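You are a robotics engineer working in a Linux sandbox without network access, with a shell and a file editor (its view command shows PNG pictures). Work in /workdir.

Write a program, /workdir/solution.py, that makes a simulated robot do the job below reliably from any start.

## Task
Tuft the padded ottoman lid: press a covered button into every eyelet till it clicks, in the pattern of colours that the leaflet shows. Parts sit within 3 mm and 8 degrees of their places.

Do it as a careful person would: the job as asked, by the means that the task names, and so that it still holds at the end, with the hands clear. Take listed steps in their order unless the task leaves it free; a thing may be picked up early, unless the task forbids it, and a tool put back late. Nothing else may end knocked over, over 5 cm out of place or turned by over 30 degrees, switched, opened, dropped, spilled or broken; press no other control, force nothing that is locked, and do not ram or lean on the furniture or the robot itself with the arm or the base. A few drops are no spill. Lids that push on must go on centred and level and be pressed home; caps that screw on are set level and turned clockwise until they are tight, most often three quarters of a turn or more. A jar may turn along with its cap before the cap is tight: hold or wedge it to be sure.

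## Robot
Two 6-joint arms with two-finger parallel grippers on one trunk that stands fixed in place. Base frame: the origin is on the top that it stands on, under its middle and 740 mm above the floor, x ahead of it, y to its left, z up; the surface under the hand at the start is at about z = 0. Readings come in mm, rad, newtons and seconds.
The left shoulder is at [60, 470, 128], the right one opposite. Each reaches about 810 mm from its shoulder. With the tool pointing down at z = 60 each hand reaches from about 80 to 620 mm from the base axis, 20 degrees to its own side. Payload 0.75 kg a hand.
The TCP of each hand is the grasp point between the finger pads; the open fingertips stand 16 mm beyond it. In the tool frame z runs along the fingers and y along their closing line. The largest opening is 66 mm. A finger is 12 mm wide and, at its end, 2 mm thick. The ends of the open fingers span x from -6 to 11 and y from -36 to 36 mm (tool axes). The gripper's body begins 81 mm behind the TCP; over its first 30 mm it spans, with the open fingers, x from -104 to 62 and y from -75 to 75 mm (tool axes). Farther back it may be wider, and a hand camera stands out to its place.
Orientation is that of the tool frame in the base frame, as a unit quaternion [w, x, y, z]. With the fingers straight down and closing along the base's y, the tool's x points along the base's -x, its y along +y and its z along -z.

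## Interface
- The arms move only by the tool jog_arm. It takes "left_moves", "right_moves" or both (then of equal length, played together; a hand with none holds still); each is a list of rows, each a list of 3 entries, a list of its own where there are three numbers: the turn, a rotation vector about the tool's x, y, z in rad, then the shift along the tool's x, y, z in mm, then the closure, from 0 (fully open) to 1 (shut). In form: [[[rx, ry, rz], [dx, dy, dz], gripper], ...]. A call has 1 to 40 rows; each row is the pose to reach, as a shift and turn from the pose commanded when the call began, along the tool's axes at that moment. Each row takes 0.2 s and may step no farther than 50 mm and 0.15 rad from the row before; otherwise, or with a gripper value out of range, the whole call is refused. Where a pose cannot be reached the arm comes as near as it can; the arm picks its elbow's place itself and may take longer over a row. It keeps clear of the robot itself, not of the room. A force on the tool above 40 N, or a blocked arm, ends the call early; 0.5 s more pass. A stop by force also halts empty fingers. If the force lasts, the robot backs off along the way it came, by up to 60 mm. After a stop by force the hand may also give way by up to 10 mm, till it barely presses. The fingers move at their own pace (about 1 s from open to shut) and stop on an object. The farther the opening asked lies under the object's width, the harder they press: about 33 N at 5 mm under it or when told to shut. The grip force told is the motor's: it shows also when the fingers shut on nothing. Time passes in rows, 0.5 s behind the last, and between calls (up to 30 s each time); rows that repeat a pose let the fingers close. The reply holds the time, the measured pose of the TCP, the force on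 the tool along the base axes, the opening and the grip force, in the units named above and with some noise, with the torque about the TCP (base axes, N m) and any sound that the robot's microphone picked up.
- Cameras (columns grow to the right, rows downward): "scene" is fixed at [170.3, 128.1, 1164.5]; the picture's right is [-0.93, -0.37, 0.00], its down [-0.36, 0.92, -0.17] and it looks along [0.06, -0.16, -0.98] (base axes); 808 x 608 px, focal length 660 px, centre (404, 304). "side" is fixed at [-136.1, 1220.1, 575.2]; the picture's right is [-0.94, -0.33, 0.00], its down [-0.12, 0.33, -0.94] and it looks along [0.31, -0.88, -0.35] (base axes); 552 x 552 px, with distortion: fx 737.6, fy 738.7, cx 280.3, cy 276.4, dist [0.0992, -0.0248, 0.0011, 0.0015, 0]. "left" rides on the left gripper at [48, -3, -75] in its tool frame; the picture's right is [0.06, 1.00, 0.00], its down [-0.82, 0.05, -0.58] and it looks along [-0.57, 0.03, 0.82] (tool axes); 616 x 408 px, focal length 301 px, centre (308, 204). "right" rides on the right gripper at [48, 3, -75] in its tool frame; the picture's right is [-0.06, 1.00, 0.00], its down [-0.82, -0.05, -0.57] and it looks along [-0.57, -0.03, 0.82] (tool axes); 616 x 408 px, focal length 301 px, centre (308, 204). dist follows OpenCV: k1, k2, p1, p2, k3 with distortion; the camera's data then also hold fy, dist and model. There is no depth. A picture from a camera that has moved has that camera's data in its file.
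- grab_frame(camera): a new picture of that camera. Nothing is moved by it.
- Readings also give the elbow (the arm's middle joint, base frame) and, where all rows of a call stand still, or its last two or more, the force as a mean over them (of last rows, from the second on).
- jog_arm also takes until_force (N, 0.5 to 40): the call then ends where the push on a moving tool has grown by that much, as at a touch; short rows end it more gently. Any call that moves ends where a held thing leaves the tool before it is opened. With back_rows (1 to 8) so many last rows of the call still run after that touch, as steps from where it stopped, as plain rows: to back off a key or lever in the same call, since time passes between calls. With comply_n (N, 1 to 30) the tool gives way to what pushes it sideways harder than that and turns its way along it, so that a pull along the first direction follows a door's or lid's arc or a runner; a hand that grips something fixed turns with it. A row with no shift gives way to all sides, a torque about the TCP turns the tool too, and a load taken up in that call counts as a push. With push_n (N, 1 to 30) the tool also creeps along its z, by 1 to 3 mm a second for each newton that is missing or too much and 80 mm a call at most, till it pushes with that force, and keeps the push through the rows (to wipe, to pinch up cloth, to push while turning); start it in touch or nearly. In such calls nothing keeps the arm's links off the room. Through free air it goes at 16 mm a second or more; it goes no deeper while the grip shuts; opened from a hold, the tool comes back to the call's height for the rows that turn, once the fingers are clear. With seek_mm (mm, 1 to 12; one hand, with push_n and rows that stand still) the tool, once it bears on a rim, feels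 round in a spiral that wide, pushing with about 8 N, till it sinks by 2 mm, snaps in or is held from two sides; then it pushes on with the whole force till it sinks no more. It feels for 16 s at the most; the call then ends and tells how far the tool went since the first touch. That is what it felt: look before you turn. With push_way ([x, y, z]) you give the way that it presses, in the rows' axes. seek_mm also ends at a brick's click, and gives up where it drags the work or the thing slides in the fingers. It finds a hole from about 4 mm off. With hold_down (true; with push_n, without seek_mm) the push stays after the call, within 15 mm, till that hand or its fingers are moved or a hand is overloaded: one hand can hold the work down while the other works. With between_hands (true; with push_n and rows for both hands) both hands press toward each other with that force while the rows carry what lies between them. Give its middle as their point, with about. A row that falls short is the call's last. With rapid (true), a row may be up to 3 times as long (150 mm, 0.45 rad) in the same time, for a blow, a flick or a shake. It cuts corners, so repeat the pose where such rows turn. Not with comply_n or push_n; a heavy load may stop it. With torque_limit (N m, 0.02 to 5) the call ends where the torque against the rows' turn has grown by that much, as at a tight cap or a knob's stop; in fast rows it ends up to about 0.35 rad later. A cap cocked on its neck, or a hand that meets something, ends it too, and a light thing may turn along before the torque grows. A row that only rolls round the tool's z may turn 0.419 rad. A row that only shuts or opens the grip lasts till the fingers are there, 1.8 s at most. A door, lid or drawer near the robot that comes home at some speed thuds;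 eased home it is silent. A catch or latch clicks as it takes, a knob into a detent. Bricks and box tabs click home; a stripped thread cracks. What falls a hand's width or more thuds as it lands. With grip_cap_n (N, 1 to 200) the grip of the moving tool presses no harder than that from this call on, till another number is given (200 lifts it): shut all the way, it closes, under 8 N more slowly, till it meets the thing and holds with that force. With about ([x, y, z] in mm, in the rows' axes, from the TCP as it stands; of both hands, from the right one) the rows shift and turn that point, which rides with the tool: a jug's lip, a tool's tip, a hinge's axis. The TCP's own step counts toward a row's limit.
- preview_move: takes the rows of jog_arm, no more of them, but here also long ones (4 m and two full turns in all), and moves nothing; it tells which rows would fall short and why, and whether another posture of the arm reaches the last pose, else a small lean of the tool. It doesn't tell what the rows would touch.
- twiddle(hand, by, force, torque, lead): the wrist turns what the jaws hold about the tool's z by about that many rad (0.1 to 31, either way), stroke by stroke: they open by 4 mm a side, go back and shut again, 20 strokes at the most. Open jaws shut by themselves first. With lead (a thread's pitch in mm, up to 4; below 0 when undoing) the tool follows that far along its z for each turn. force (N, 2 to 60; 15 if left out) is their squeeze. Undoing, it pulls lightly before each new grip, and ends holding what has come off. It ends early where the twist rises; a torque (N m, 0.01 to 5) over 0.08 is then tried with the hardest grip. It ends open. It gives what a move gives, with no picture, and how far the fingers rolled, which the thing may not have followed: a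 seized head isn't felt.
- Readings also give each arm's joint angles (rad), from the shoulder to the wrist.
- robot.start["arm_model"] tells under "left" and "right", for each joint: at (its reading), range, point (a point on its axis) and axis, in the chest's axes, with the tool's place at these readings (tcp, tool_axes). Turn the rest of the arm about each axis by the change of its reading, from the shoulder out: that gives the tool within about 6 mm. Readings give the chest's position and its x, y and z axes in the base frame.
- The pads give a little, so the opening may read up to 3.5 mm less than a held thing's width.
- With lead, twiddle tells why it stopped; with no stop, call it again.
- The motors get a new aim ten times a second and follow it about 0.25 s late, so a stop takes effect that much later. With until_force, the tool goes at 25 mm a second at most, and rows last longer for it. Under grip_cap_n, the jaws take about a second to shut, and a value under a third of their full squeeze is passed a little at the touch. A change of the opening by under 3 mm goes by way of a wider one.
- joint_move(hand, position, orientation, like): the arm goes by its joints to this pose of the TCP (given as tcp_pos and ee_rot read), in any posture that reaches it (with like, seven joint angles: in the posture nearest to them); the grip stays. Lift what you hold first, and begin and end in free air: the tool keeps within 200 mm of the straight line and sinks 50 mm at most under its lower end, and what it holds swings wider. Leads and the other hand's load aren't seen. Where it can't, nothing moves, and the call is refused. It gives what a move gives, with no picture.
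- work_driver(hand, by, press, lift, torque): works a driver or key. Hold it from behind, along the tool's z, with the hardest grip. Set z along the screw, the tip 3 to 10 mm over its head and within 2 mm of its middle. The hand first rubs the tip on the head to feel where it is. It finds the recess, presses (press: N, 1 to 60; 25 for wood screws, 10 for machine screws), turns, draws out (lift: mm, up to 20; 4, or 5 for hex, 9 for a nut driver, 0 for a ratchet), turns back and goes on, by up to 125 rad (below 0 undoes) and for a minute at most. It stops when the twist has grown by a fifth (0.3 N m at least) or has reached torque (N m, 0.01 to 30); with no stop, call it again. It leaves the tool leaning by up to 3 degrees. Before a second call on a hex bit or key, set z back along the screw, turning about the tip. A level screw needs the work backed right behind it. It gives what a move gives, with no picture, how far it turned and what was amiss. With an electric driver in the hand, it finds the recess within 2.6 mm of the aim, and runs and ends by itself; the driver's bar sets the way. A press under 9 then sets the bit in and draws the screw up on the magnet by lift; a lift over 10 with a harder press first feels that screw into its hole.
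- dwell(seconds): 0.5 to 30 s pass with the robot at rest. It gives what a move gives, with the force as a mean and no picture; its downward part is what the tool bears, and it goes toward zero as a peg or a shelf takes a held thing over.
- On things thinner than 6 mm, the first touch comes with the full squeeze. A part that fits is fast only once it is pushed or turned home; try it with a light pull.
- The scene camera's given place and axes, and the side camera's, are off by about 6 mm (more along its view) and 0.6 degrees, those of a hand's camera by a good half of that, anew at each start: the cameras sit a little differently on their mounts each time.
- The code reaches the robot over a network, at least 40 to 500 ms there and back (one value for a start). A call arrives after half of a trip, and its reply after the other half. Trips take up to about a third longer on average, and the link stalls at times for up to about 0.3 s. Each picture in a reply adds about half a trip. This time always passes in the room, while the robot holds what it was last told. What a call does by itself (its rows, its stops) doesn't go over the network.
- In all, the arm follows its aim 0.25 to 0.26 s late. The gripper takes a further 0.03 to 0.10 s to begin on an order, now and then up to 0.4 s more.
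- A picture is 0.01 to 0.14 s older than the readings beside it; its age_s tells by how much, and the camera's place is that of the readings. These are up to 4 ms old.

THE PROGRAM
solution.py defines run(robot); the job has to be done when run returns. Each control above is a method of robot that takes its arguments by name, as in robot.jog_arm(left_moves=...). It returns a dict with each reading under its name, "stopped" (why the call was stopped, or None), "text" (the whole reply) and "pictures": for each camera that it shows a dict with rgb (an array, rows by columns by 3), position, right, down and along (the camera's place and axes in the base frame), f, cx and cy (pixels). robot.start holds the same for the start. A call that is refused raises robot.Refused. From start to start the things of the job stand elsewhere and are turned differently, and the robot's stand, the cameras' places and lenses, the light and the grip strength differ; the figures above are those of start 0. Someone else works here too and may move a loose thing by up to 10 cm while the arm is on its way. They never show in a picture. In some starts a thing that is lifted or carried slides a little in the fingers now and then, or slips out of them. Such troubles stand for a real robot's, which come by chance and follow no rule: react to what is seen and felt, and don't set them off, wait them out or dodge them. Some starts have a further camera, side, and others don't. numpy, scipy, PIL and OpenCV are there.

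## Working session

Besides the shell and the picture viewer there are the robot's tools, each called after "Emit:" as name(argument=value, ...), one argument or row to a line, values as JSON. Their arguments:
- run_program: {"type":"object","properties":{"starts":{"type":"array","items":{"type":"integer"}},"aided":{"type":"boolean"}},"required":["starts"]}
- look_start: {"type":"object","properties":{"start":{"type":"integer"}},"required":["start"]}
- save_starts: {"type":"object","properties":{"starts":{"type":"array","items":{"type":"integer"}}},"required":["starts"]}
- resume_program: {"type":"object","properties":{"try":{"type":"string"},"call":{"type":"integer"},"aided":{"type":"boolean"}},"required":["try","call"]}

Start 0 reads:
time_s: 0.0
left_tcp_pos: [338.0, 99.3, 224.0]
left_ee_rot: [-0.005, 0.003, 1.0, 0.005]
left_wrist_force: [0.4, -0.8, 0.2]
left_moment: [0.0, 0.03, 0.02]
left_finger_gap: 66.2
left_gripper_force: 0.0
left_joint angles: [0.927, 0.391, 0.0, 1.042, 0.002, 1.724, 0.92]
left_elbow: [162.7, 337.1, 384.1]
right_tcp_pos: [304.0, -179.6, 257.0]
right_ee_rot: [-0.003, -0.002, 1.0, -0.006]
right_wrist_force: [-0.1, -0.4, 0.8]
right_moment: [0.0, 0.0, 0.0]
right_finger_gap: 66.0
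right_gripper_force: 0.0
right_joint angles: [0.873, 0.082, 0.0, 1.372, -0.002, 1.7, 0.867]
right_elbow: [115.1, -404.9, 421.3]
chest position: [0.0, 0.1, 128.0]
chest axes: [[1.0, 0.0004, 0.0], [-0.0004, 1.0, 0.0], [0.0, 0.0, 1.0]]
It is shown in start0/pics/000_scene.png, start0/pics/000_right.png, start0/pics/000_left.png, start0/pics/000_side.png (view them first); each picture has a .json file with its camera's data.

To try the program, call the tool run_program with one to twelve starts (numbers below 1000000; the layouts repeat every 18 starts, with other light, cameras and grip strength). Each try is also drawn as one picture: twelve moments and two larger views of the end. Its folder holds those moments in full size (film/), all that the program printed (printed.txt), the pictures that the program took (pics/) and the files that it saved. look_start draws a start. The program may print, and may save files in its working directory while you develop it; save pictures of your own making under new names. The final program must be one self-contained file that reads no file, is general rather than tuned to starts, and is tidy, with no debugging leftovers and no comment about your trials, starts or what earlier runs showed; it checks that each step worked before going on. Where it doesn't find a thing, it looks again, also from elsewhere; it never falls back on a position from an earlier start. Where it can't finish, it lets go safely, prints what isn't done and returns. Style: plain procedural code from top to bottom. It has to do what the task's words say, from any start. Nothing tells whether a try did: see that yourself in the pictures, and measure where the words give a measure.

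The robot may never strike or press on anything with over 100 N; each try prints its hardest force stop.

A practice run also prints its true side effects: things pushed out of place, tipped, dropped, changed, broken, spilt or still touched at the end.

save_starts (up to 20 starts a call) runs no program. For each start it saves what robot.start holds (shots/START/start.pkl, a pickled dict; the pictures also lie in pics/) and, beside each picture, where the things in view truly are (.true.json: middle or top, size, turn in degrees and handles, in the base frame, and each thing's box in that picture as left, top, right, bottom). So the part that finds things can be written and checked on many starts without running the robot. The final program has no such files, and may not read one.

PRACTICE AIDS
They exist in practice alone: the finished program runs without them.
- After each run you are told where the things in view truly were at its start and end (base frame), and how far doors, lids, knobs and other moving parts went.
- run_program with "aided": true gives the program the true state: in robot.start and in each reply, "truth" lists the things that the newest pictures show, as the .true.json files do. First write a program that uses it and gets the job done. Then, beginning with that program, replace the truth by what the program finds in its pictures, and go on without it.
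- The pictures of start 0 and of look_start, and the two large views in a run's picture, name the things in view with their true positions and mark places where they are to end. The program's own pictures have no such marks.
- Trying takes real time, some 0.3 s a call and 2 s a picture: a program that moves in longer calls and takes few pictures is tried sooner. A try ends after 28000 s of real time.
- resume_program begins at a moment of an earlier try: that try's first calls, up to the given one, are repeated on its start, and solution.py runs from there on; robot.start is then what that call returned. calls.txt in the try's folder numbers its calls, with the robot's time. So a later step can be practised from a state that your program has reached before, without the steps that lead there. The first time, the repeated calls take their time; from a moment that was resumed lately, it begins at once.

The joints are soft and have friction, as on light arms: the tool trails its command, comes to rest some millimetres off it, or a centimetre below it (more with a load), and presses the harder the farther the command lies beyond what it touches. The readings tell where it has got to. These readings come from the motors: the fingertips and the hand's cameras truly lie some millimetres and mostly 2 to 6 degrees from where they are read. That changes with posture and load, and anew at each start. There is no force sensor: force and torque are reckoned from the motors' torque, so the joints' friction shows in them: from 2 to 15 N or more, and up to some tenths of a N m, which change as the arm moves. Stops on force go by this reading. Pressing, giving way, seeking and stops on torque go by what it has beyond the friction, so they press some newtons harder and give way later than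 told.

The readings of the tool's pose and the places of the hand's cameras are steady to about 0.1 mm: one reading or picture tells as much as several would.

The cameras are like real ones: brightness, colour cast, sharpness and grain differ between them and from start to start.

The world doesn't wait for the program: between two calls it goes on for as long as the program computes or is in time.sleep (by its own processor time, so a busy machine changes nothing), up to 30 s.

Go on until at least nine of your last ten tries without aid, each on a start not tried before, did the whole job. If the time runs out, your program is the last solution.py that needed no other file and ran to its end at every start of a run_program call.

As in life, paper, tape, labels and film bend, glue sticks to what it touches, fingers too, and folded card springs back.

```bash
cd /workdir; ls -laR . | head -50; for f in start0/pics/*.json; do echo $f; cat $f; echo; done
```

```text
.:
total 16
drwxr-xr-x  4 agent agent 4096 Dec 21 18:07 .
drwxr-xr-x 22 root  root  4096 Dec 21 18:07 ..
drwxr-xr-x  2 agent agent 4096 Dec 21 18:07 pics
drwxr-xr-x  3 agent agent 4096 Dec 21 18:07 start0

./pics:
total 8
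drwxr-xr-x 2 agent agent 4096 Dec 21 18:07 .
drwxr-xr-x 4 agent agent 4096 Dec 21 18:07 ..

./start0:
total 12
drwxr-xr-x 3 agent agent 4096 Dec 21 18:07 .
drwxr-xr-x 4 agent agent 4096 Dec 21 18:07 ..
drwxr-xr-x 2 agent agent 4096 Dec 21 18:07 pics

./start0/pics:
total 1700
drwxr-xr-x 2 agent agent   4096 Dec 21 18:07 .
drwxr-xr-x 3 agent agent   4096 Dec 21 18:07 ..
-rw-r--r-- 1 agent agent    192 Jan  1  1970 000_left.json
-rw-r--r-- 1 agent agent 310648 Jan  1  1970 000_left.png
-rw-r--r-- 1 agent agent    197 Jan  1  1970 000_right.json
-rw-r--r-- 1 agent agent 302760 Jan  1  1970 000_right.png
-rw-r--r-- 1 agent agent    197 Jan  1  1970 000_scene.json
-rw-r--r-- 1 agent agent 670979 Jan  1  1970 000_scene.png
-rw-r--r-- 1 agent agent    276 Jan  1  1970 000_side.json
-rw-r--r-- 1 agent agent 429559 Jan  1  1970 000_side.png
start0/pics/000_left.json
{"position": [291.4, 96.6, 300.4], "right": [-0.0534, 0.9985, 0.0118], "down": [0.8238, 0.0374, 0.5656], "along": [0.5643, 0.04, -0.8246], "f": 301.3, "cx": 308.0, "cy": 204.0, "age_s": 0.054}
start0/pics/000_right.json
{"position": [256.4, -176.9, 331.7], "right": [0.0561, 0.9984, -0.0124], "down": [0.822, -0.0392, 0.5682], "along": [0.5667, -0.0421, -0.8229], "f": 301.3, "cx": 308.0, "cy": 204.0, "age_s": 0.026}
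start0/pics/000_scene.json
{"position": [170.3, 128.1, 1164.5], "right": [-0.9306, -0.3661, 0.0], "down": [-0.3606, 0.9166, -0.1729], "along": [0.0633, -0.1609, -0.9849], "f": 660.5, "cx": 404.0, "cy": 304.0, "age_s": 0.071}
start0/pics/000_side.json
{"position": [-136.1, 1220.1, 575.2], "right": [-0.9437, -0.3307, 0.0], "down": [-0.1155, 0.3295, -0.9371], "along": [0.3099, -0.8843, -0.3492], "f": 737.6, "cx": 280.3, "cy": 276.4, "fy": 738.7, "dist": [0.0992, -0.0248, 0.0011, 0.0015, 0], "model": "radial", "age_s": 0.036}
```

View /workdir/start0/pics/000_scene.png

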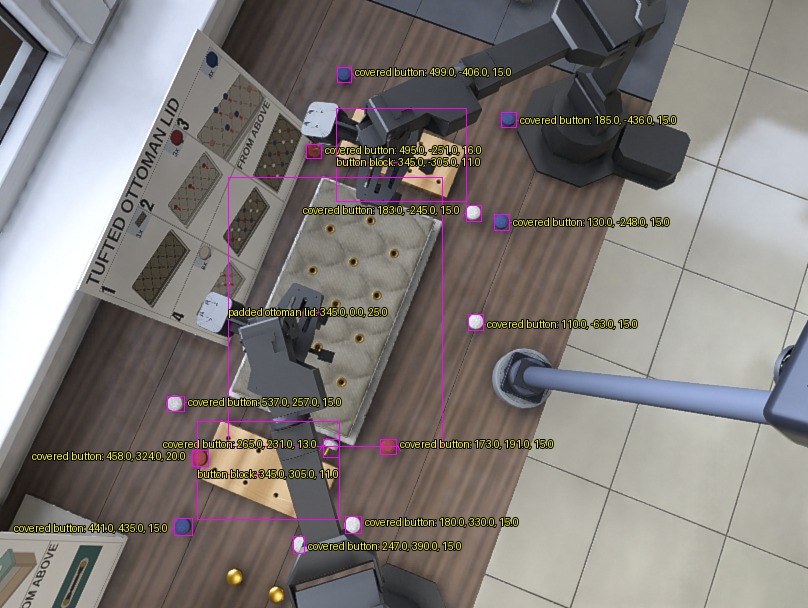

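View /workdir/start0/pics/000_right.png

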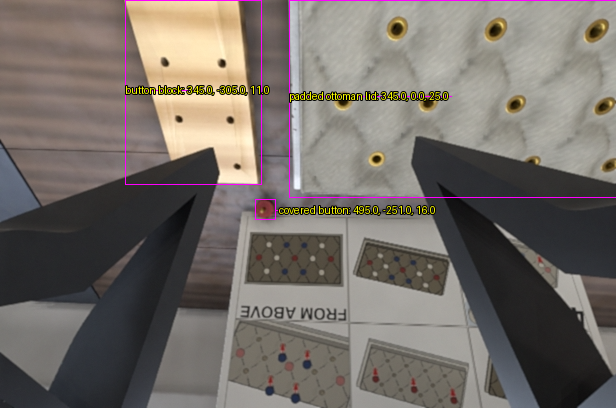

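View /workdir/start0/pics/000_left.png

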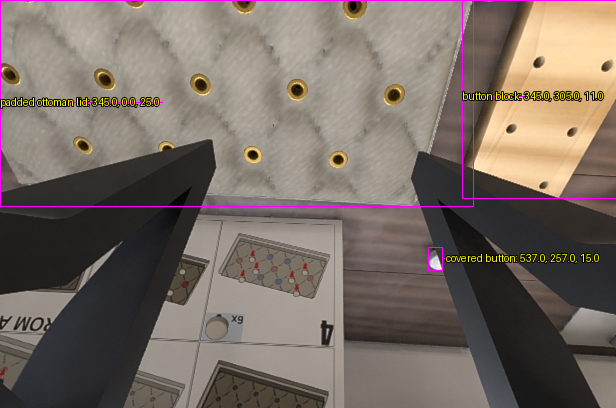

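View /workdir/start0/pics/000_side.png

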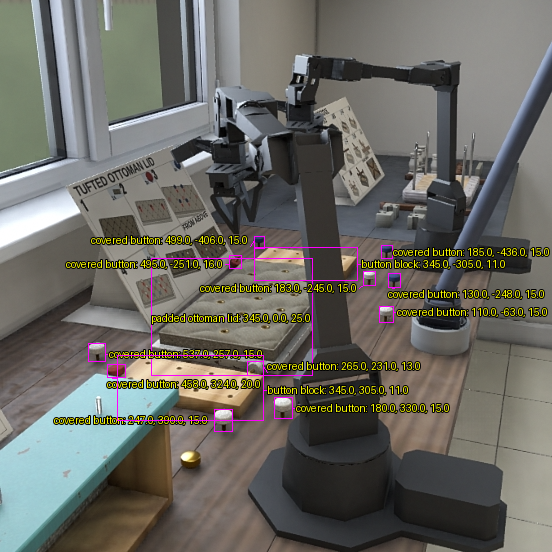

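Emit:
save_starts(
  starts=[0,1,2,3,4,5,6,7,8,9,10,11,12,13,14,15,16,17],
)

```text
shots/0: start.pkl, pics/000_scene.true.json, pics/000_right.true.json, pics/000_left.true.json, pics/000_side.true.json
shots/1: start.pkl, pics/000_scene.true.json, pics/000_right.true.json, pics/000_left.true.json, pics/000_side.true.json
shots/2: start.pkl, pics/000_scene.true.json, pics/000_right.true.json, pics/000_left.true.json, pics/000_side.true.json
shots/3: start.pkl, pics/000_scene.true.json, pics/000_right.true.json, pics/000_left.true.json, pics/000_side.true.json
shots/4: start.pkl, pics/000_scene.true.json, pics/000_right.true.json, pics/000_left.true.json, pics/000_side.true.json
shots/5: start.pkl, pics/000_scene.true.json, pics/000_right.true.json, pics/000_left.true.json, pics/000_side.true.json
shots/6: start.pkl, pics/000_scene.true.json, pics/000_right.true.json, pics/000_left.true.json, pics/000_side.true.json
shots/7: start.pkl, pics/000_scene.true.json, pics/000_right.true.json, pics/000_left.true.json, pics/000_side.true.json
shots/8: start.pkl, pics/000_scene.true.json, pics/000_right.true.json, pics/000_left.true.json, pics/000_side.true.json
shots/9: start.pkl, pics/000_scene.true.json, pics/000_right.true.json, pics/000_left.true.json, pics/000_side.true.json
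shots/10: start.pkl, pics/000_scene.true.json, pics/000_right.true.json, pics/000_left.true.json, pics/000_side.true.json
shots/11: start.pkl, pics/000_scene.true.json, pics/000_right.true.json, pics/000_left.true.json, pics/000_side.true.json
shots/12: start.pkl, pics/000_scene.true.json, pics/000_right.true.json, pics/000_left.true.json, pics/000_side.true.json
shots/13: start.pkl, pics/000_scene.true.json, pics/000_right.true.json, pics/000_left.true.json, pics/000_side.true.json
shots/14: start.pkl, pics/000_scene.true.json, pics/000_right.true.json, pics/000_left.true.json, pics/000_side.true.json
shots/15: start.pkl, pics/000_scene.true.json, pics/000_right.true.json, pics/000_left.true.json, pics/000_side.true.json
shots/16: start.pkl, pics/000_scene.true.json, pics/000_right.true.json, pics/000_left.true.json, pics/000_side.true.json
shots/17: start.pkl, pics/000_scene.true.json, pics/000_right.true.json, pics/000_left.true.json, pics/000_side.true.json
```

```bash
cd /workdir; nproc; free -g; python3 -c "
import cv2, scipy, numpy, PIL, sys; print(sys.version, cv2.__version__, scipy.__version__, numpy.__version__, PIL.__version__)"; pip list 2>/dev/null | head -50
```

```text
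2
               total        used        free      shared  buff/cache   available
Mem:               3           0           3           0           0           3
Swap:              0           0           0
3.13.15 (main, Aug  5 2026, 12:25:43) [GCC 15.3.0] 4.12.0 1.16.1 2.3.5 12.3.0
```

```bash
cd /workdir; ls -la shots/0 shots/0/pics; cat shots/0/pics/000_scene.true.json; echo; python3 -c "
import pickle, numpy as np
s=pickle.load(open('shots/0/start.pkl','rb'))
def show(d,ind=0):
    for k,v in d.items():
        if isinstance(v,dict):
            print(' '*ind+str(k)+':'); show(v,ind+2)
        elif isinstance(v,np.ndarray) and v.size>20: print(' '*ind+str(k),v.shape,v.dtype)
        else: print(' '*ind+str(k),repr(v))
show(s)
"
```

```text
shots/0:
total 3824
drwxr-xr-x  3 agent agent    4096 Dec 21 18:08 .
drwxr-xr-x 20 agent agent    4096 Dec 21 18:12 ..
drwxr-xr-x  2 agent agent    4096 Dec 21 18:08 pics
-rw-r--r--  1 agent agent 3901025 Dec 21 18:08 start.pkl

shots/0/pics:
total 1712
drwxr-xr-x 2 agent agent   4096 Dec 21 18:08 .
drwxr-xr-x 3 agent agent   4096 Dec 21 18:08 ..
-rw-r--r-- 1 agent agent    192 Jan  1  1970 000_left.json
-rw-r--r-- 1 agent agent 320658 Jan  1  1970 000_left.png
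-rw-r--r-- 1 agent agent   2367 Jan  1  1970 000_left.true.json
-rw-r--r-- 1 agent agent    197 Jan  1  1970 000_right.json
-rw-r--r-- 1 agent agent 311246 Jan  1  1970 000_right.png
-rw-r--r-- 1 agent agent   2369 Jan  1  1970 000_right.true.json
-rw-r--r-- 1 agent agent    197 Jan  1  1970 000_scene.json
-rw-r--r-- 1 agent agent 659028 Jan  1  1970 000_scene.png
-rw-r--r-- 1 agent agent   2748 Jan  1  1970 000_scene.true.json
-rw-r--r-- 1 agent agent    276 Jan  1  1970 000_side.json
-rw-r--r-- 1 agent agent 416892 Jan  1  1970 000_side.png
-rw-r--r-- 1 agent agent   2691 Jan  1  1970 000_side.true.json
{"time_s": 0.0, "things": [{"name": "padded ottoman lid", "centre": [345.0, 0.0, 25.0], "size": [424.0, 234.0, 50.0], "yaw": -90.0, "tilt": 0, "foot_top_z": [0.0, 50.0], "box": [228, 177, 442, 446]}, {"name": "covered button", "centre": [458.0, 324.0, 20.0], "size": [26.0, 26.0, 30.0], "yaw": 129.0, "tilt": 10, "foot_top_z": [2.0, 38.0], "box": [192, 450, 208, 466]}, {"name": "covered button", "centre": [110.0, -63.0, 15.0], "size": [26.0, 26.0, 30.0], "yaw": 82.0, "tilt": 0, "foot_top_z": [0.0, 30.0], "box": [468, 314, 483, 330]}, {"name": "covered button", "centre": [173.0, 191.0, 15.0], "size": [26.0, 26.0, 30.0], "yaw": -50.0, "tilt": 0, "foot_top_z": [0.0, 30.0], "box": [380, 439, 396, 454]}, {"name": "covered button", "centre": [265.0, 231.0, 13.0], "size": [26.0, 26.0, 30.0], "yaw": -12.0, "tilt": 97, "foot_top_z": [-7.0, 33.0], "box": [323, 439, 339, 457]}, {"name": "covered button", "centre": [495.0, -251.0, 16.0], "size": [26.0, 26.0, 30.0], "yaw": -127.0, "tilt": 150, "foot_top_z": [-6.0, 38.0], "box": [306, 144, 321, 158]}, {"name": "covered button", "centre": [537.0, 257.0, 15.0], "size": [26.0, 26.0, 30.0], "yaw": -40.0, "tilt": 0, "foot_top_z": [0.0, 30.0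], "box": [167, 396, 184, 411]}, {"name": "covered button", "centre": [247.0, 390.0, 15.0], "size": [26.0, 26.0, 30.0], "yaw": -150.0, "tilt": 0, "foot_top_z": [0.0, 30.0], "box": [293, 536, 304, 553]}, {"name": "covered button", "centre": [130.0, -248.0, 15.0], "size": [26.0, 26.0, 30.0], "yaw": 120.0, "tilt": 0, "foot_top_z": [0.0, 30.0], "box": [494, 214, 509, 230]}, {"name": "covered button", "centre": [185.0, -436.0, 15.0], "size": [26.0, 26.0, 30.0], "yaw": 69.0, "tilt": 0, "foot_top_z": [0.0, 30.0], "box": [501, 112, 516, 127]}, {"name": "covered button", "centre": [441.0, 435.0, 15.0], "size": [26.0, 26.0, 30.0], "yaw": -166.0, "tilt": 0, "foot_top_z": [0.0, 30.0], "box": [174, 518, 192, 535]}, {"name": "covered button", "centre": [499.0, -406.0, 15.0], "size": [26.0, 26.0, 30.0], "yaw": -172.0, "tilt": 0, "foot_top_z": [0.0, 30.0], "box": [337, 67, 351, 82]}, {"name": "covered button", "centre": [183.0, -245.0, 15.0], "size": [26.0, 26.0, 30.0], "yaw": -64.0, "tilt": 0, "foot_top_z": [0.0, 30.0], "box": [466, 205, 481, 221]}, {"name": "covered button", "centre": [180.0, 330.0, 15.0], "size": [26.0, 26.0, 30.0], "yaw": -116.0, "tilt": 0, "foot_top_z": [0.0, 30.0], "box": [345, 516, 361, 533]}, {"name": "button block", "centre": [345.0, -305.0, 11.0], "size": [100.0, 215.0, 22.0], "yaw": -90.0, "tilt": 0, "foot_top_z": [0.0, 22.0], "box": [336, 108, 466, 201]}, {"name": "button block", "centre": [345.0, 305.0, 11.0], "size": [100.0, 215.0, 22.0], "yaw": -90.0, "tilt": 0, "foot_top_z": [0.0, 22.0], "box": [197, 421, 339, 519]}]}
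stopped None
text 'time_s: 0.0\nleft_tcp_pos: [338.0, 99.3, 224.0]\nleft_ee_rot: [-0.005, 0.003, 1.0, 0.005]\nleft_wrist_force: [0.4, -0.8, 0.2]\nleft_moment: [0.0, 0.03, 0.02]\nleft_finger_gap: 66.2\nleft_gripper_force: 0.0\nleft_joint angles: [0.927, 0.391, 0.0, 1.042, 0.002, 1.724, 0.92]\nleft_elbow: [162.7, 337.1, 384.1]\nright_tcp_pos: [304.0, -179.6, 257.0]\nright_ee_rot: [-0.003, -0.002, 1.0, -0.006]\nright_wrist_force: [-0.1, -0.4, 0.8]\nright_moment: [0.0, 0.0, 0.0]\nright_finger_gap: 66.0\nright_gripper_force: 0.0\nright_joint angles: [0.873, 0.082, 0.0, 1.372, -0.002, 1.7, 0.867]\nright_elbow: [115.1, -404.9, 421.3]\nchest position: [0.0, 0.1, 128.0]\nchest axes: [[1.0, 0.0004, 0.0], [-0.0004, 1.0, 0.0], [0.0, 0.0, 1.0]]'
time_s 0.0
left_tcp_pos [338.0, 99.3, 224.0]
left_ee_rot [-0.005, 0.003, 1.0, 0.005]
left_wrist_force [0.4, -0.8, 0.2]
left_moment [0.0, 0.03, 0.02]
left_finger_gap 66.2
left_gripper_force 0.0
left_joint angles [0.927, 0.391, 0.0, 1.042, 0.002, 1.724, 0.92]
left_elbow [162.7, 337.1, 384.1]
right_tcp_pos [304.0, -179.6, 257.0]
right_ee_rot [-0.003, -0.002, 1.0, -0.006]
right_wrist_force [-0.1, -0.4, 0.8]
right_moment [0.0, 0.0, 0.0]
right_finger_gap 66.0
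right_gripper_force 0.0
right_joint angles [0.873, 0.082, 0.0, 1.372, -0.002, 1.7, 0.867]
right_elbow [115.1, -404.9, 421.3]
chest position [0.0, 0.1, 128.0]
chest axes [[1.0, 0.0004, 0.0], [-0.0004, 1.0, 0.0], [0.0, 0.0, 1.0]]
pictures:
  scene:
    position array([ 170.3,  128.1, 1164.5])
    right array([-0.9306, -0.3661,  0.    ])
    down array([-0.3606,  0.9166, -0.1729])
    along array([ 0.0633, -0.1609, -0.9849])
    f 660.5
    cx 404.0
    cy 304.0
    age_s 0.071
    rgb (608, 808, 3) uint8
  right:
    position array([ 256.4, -176.9,  331.7])
    right array([ 0.0561,  0.9984, -0.0124])
    down array([ 0.822 , -0.0392,  0.5682])
    along array([ 0.5667, -0.0421, -0.8229])
    f 301.3
    cx 308.0
    cy 204.0
    age_s 0.026
    rgb (408, 616, 3) uint8
  left:
    position array([291.4,  96.6, 300.4])
    right array([-0.0534,  0.9985,  0.0118])
    down array([0.8238, 0.0374, 0.5656])
    along array([ 0.5643,  0.04  , -0.8246])
    f 301.3
    cx 308.0
    cy 204.0
    age_s 0.054
    rgb (408, 616, 3) uint8
  side:
    position array([-136.1, 1220.1,  575.2])
    right array([-0.9437, -0.3307,  0.    ])
    down array([-0.1155,  0.3295, -0.9371])
    along array([ 0.3099, -0.8843, -0.3492])
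    f 737.6
    cx 280.3
    cy 276.4
    fy 738.7
    dist array([ 0.0992, -0.0248,  0.0011,  0.0015,  0.    ])
    model 'radial'
    age_s 0.036
    rgb (552, 552, 3) uint8
arm_model:
  left:
    at [0.92607, 0.3913, 0.0, 1.04161, 0.00227, 1.72439, 0.91926]
    range [[-3.05433, 3.05433], [-1.81514, 1.22173], [0.0, 0.0], [0.03491, 3.10669], [-3.05433, 3.05433], [-1.8326, 2.19911], [-3.05433, 3.05433]]
    point [[60.0, 470.0, -48.0], [60.0, 470.0, 0.0], [60.0, 470.0, 0.0], [161.8, 334.6, 254.7], [280.9, 176.2, 282.2], [340.4, 97.0, 295.9], [339.2, 98.2, 191.2]]
    axis [[0.0, 0.0, -1.0], [0.7993, 0.6009, 0.0], [0.0, 0.0, 0.0], [0.7993, 0.6009, 0.0], [-0.5952, 0.7917, -0.1375], [0.7995, 0.6007, -0.0023], [0.0112, -0.0111, 0.9999]]
    slides [False, False, False, False, False, False, False]
    tcp [338.2, 99.3, 96.2]
    tool_axes [[-0.9999, 0.0064, 0.0105], [0.0065, 0.9999, 0.011], [-0.0104, 0.011, -0.9999]]
  right:
    at [0.87249, 0.08273, 0.0, 1.37253, -0.0014, 1.70082, 0.86795]
    range [[-3.05433, 3.05433], [-1.81514, 1.22173], [0.0, 0.0], [0.03491, 3.10669], [-3.05433, 3.05433], [-1.8326, 2.19911], [-3.05433, 3.05433]]
    point [[60.0, -470.0, -48.0], [60.0, -470.0, 0.0], [60.0, -470.0, 0.0], [114.1, -405.5, 294.1], [241.8, -253.4, 317.1], [305.7, -177.3, 328.6], [304.8, -178.5, 223.9]]
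    axis [[0.0, 0.0, 1.0], [-0.7659, 0.6429, 0.0], [0.0, 0.0, 0.0], [-0.7659, 0.6429, 0.0], [0.6386, 0.7608, 0.1152], [-0.7658, 0.643, -0.0014], [-0.0083, -0.012, -0.9999]]
    slides [False, False, False, False, False, False, False]
    tcp [304.1, -179.7, 128.9]
    tool_axes [[-1.0, -0.0035, 0.0075], [-0.0036, 0.9999, -0.012], [-0.0075, -0.012, -0.9999]]
```

```bash
cd /workdir; mkdir -p tmp; python3 -c "
import cv2, numpy as np
for k in range(3):
    ims=[cv2.imread(f'shots/{i}/pics/000_scene.png') for i in range(k*6,k*6+6)]
    print([im.shape for im in ims])
    ims=[cv2.resize(im,(808,608)) for im in ims]
    m=np.vstack([np.hstack(ims[0:2]),np.hstack(ims[2:4]),np.hstack(ims[4:6])])
    cv2.imwrite(f'tmp/m{k}.png',m)
"; for i in $(seq 0 17); do cat shots/$i/pics/000_scene.json; echo; done
```

```text
[(608, 808, 3), (608, 808, 3), (608, 808, 3), (608, 808, 3), (608, 808, 3), (608, 808, 3)]
[(608, 808, 3), (608, 808, 3), (608, 808, 3), (608, 808, 3), (608, 808, 3), (608, 808, 3)]
[(608, 808, 3), (608, 808, 3), (608, 808, 3), (608, 808, 3), (608, 808, 3), (608, 808, 3)]
{"position": [170.3, 128.1, 1164.5], "right": [-0.9306, -0.3661, 0.0], "down": [-0.3606, 0.9166, -0.1729], "along": [0.0633, -0.1609, -0.9849], "f": 660.5, "cx": 404.0, "cy": 304.0, "age_s": 0.071}
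{"position": [356.9, -18.6, 1506.0], "right": [-0.4324, 0.9017, 0.0], "down": [0.8973, 0.4303, -0.0989], "along": [-0.0892, -0.0428, -0.9951], "f": 725.3, "cx": 404.0, "cy": 304.0, "age_s": 0.048}
{"position": [37.7, 32.2, 1161.7], "right": [0.0233, -0.9997, 0.0], "down": [-0.9903, -0.0231, -0.1367], "along": [0.1367, 0.0032, -0.9906], "f": 694.2, "cx": 404.0, "cy": 304.0, "age_s": 0.036}
{"position": [-52.4, -99.5, 1414.2], "right": [0.2047, -0.9788, 0.0], "down": [-0.9466, -0.198, -0.2545], "along": [0.2491, 0.0521, -0.9671], "f": 835.2, "cx": 404.0, "cy": 304.0, "age_s": 0.121}
{"position": [-52.4, -65.4, 1113.8], "right": [0.3684, -0.9297, 0.0], "down": [-0.9062, -0.3591, -0.2233], "along": [0.2076, 0.0823, -0.9748], "f": 656.0, "cx": 404.0, "cy": 304.0, "age_s": 0.024}
{"position": [538.7, -107.2, 1438.5], "right": [0.4726, 0.8813, 0.0], "down": [0.8635, -0.4631, -0.1999], "along": [-0.1762, 0.0945, -0.9798], "f": 835.2, "cx": 404.0, "cy": 304.0, "age_s": 0.069}
{"position": [222.7, -111.1, 1126.6], "right": [0.9859, 0.1675, 0.0], "down": [0.1673, -0.9846, -0.0504], "along": [-0.0084, 0.0497, -0.9987], "f": 588.9, "cx": 404.0, "cy": 304.0, "age_s": 0.027}
{"position": [-61.9, 218.7, 1447.5], "right": [-0.5285, -0.8489, 0.0], "down": [-0.8305, 0.517, -0.2073], "along": [0.176, -0.1096, -0.9783], "f": 771.0, "cx": 404.0, "cy": 304.0, "age_s": 0.108}
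{"position": [428.4, 60.0, 1126.4], "right": [-0.0894, 0.996, 0.0], "down": [0.98, 0.088, -0.1784], "along": [-0.1777, -0.0159, -0.984], "f": 737.0, "cx": 404.0, "cy": 304.0, "age_s": 0.051}
{"position": [549.4, 228.3, 1429.3], "right": [-0.5491, 0.8358, 0.0], "down": [0.8163, 0.5363, -0.2147], "along": [-0.1794, -0.1179, -0.9767], "f": 835.2, "cx": 404.0, "cy": 304.0, "age_s": 0.071}
{"position": [-116.1, 144.5, 1472.9], "right": [-0.2481, -0.9687, 0.0], "down": [-0.9362, 0.2398, -0.2569], "along": [0.2488, -0.0637, -0.9664], "f": 835.2, "cx": 404.0, "cy": 304.0, "age_s": 0.045}
{"position": [232.5, -169.0, 1453.5], "right": [0.9021, -0.4316, 0.0], "down": [-0.4299, -0.8986, -0.0884], "along": [0.0382, 0.0798, -0.9961], "f": 727.2, "cx": 404.0, "cy": 304.0, "age_s": 0.029}
{"position": [41.6, 81.6, 1071.7], "right": [-0.1643, -0.9864, 0.0], "down": [-0.9455, 0.1575, -0.2851], "along": [0.2813, -0.0469, -0.9585], "f": 674.8, "cx": 404.0, "cy": 304.0, "age_s": 0.104}
{"position": [35.7, -67.9, 1150.6], "right": [0.1622, -0.9868, 0.0], "down": [-0.972, -0.1598, -0.1721], "along": [0.1698, 0.0279, -0.9851], "f": 565.1, "cx": 404.0, "cy": 304.0, "age_s": 0.046}
{"position": [189.1, 115.9, 1138.2], "right": [-0.9642, -0.2654, 0.0], "down": [-0.2637, 0.9583, -0.1105], "along": [0.0293, -0.1065, -0.9939], "f": 619.6, "cx": 404.0, "cy": 304.0, "age_s": 0.077}
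{"position": [529.2, -186.8, 1074.2], "right": [0.8212, 0.5706, 0.0], "down": [0.5524, -0.7951, -0.2504], "along": [-0.1429, 0.2056, -0.9681], "f": 590.3, "cx": 404.0, "cy": 304.0, "age_s": 0.079}
{"position": [185.5, -110.1, 1513.1], "right": [0.7832, -0.6217, 0.0], "down": [-0.6125, -0.7717, -0.1711], "along": [0.1064, 0.134, -0.9853], "f": 733.2, "cx": 404.0, "cy": 304.0, "age_s": 0.115}
{"position": [-131.8, 211.2, 1438.7], "right": [-0.2665, -0.9638, 0.0], "down": [-0.9258, 0.256, -0.2783], "along": [0.2683, -0.0742, -0.9605], "f": 835.2, "cx": 404.0, "cy": 304.0, "age_s": 0.104}
```

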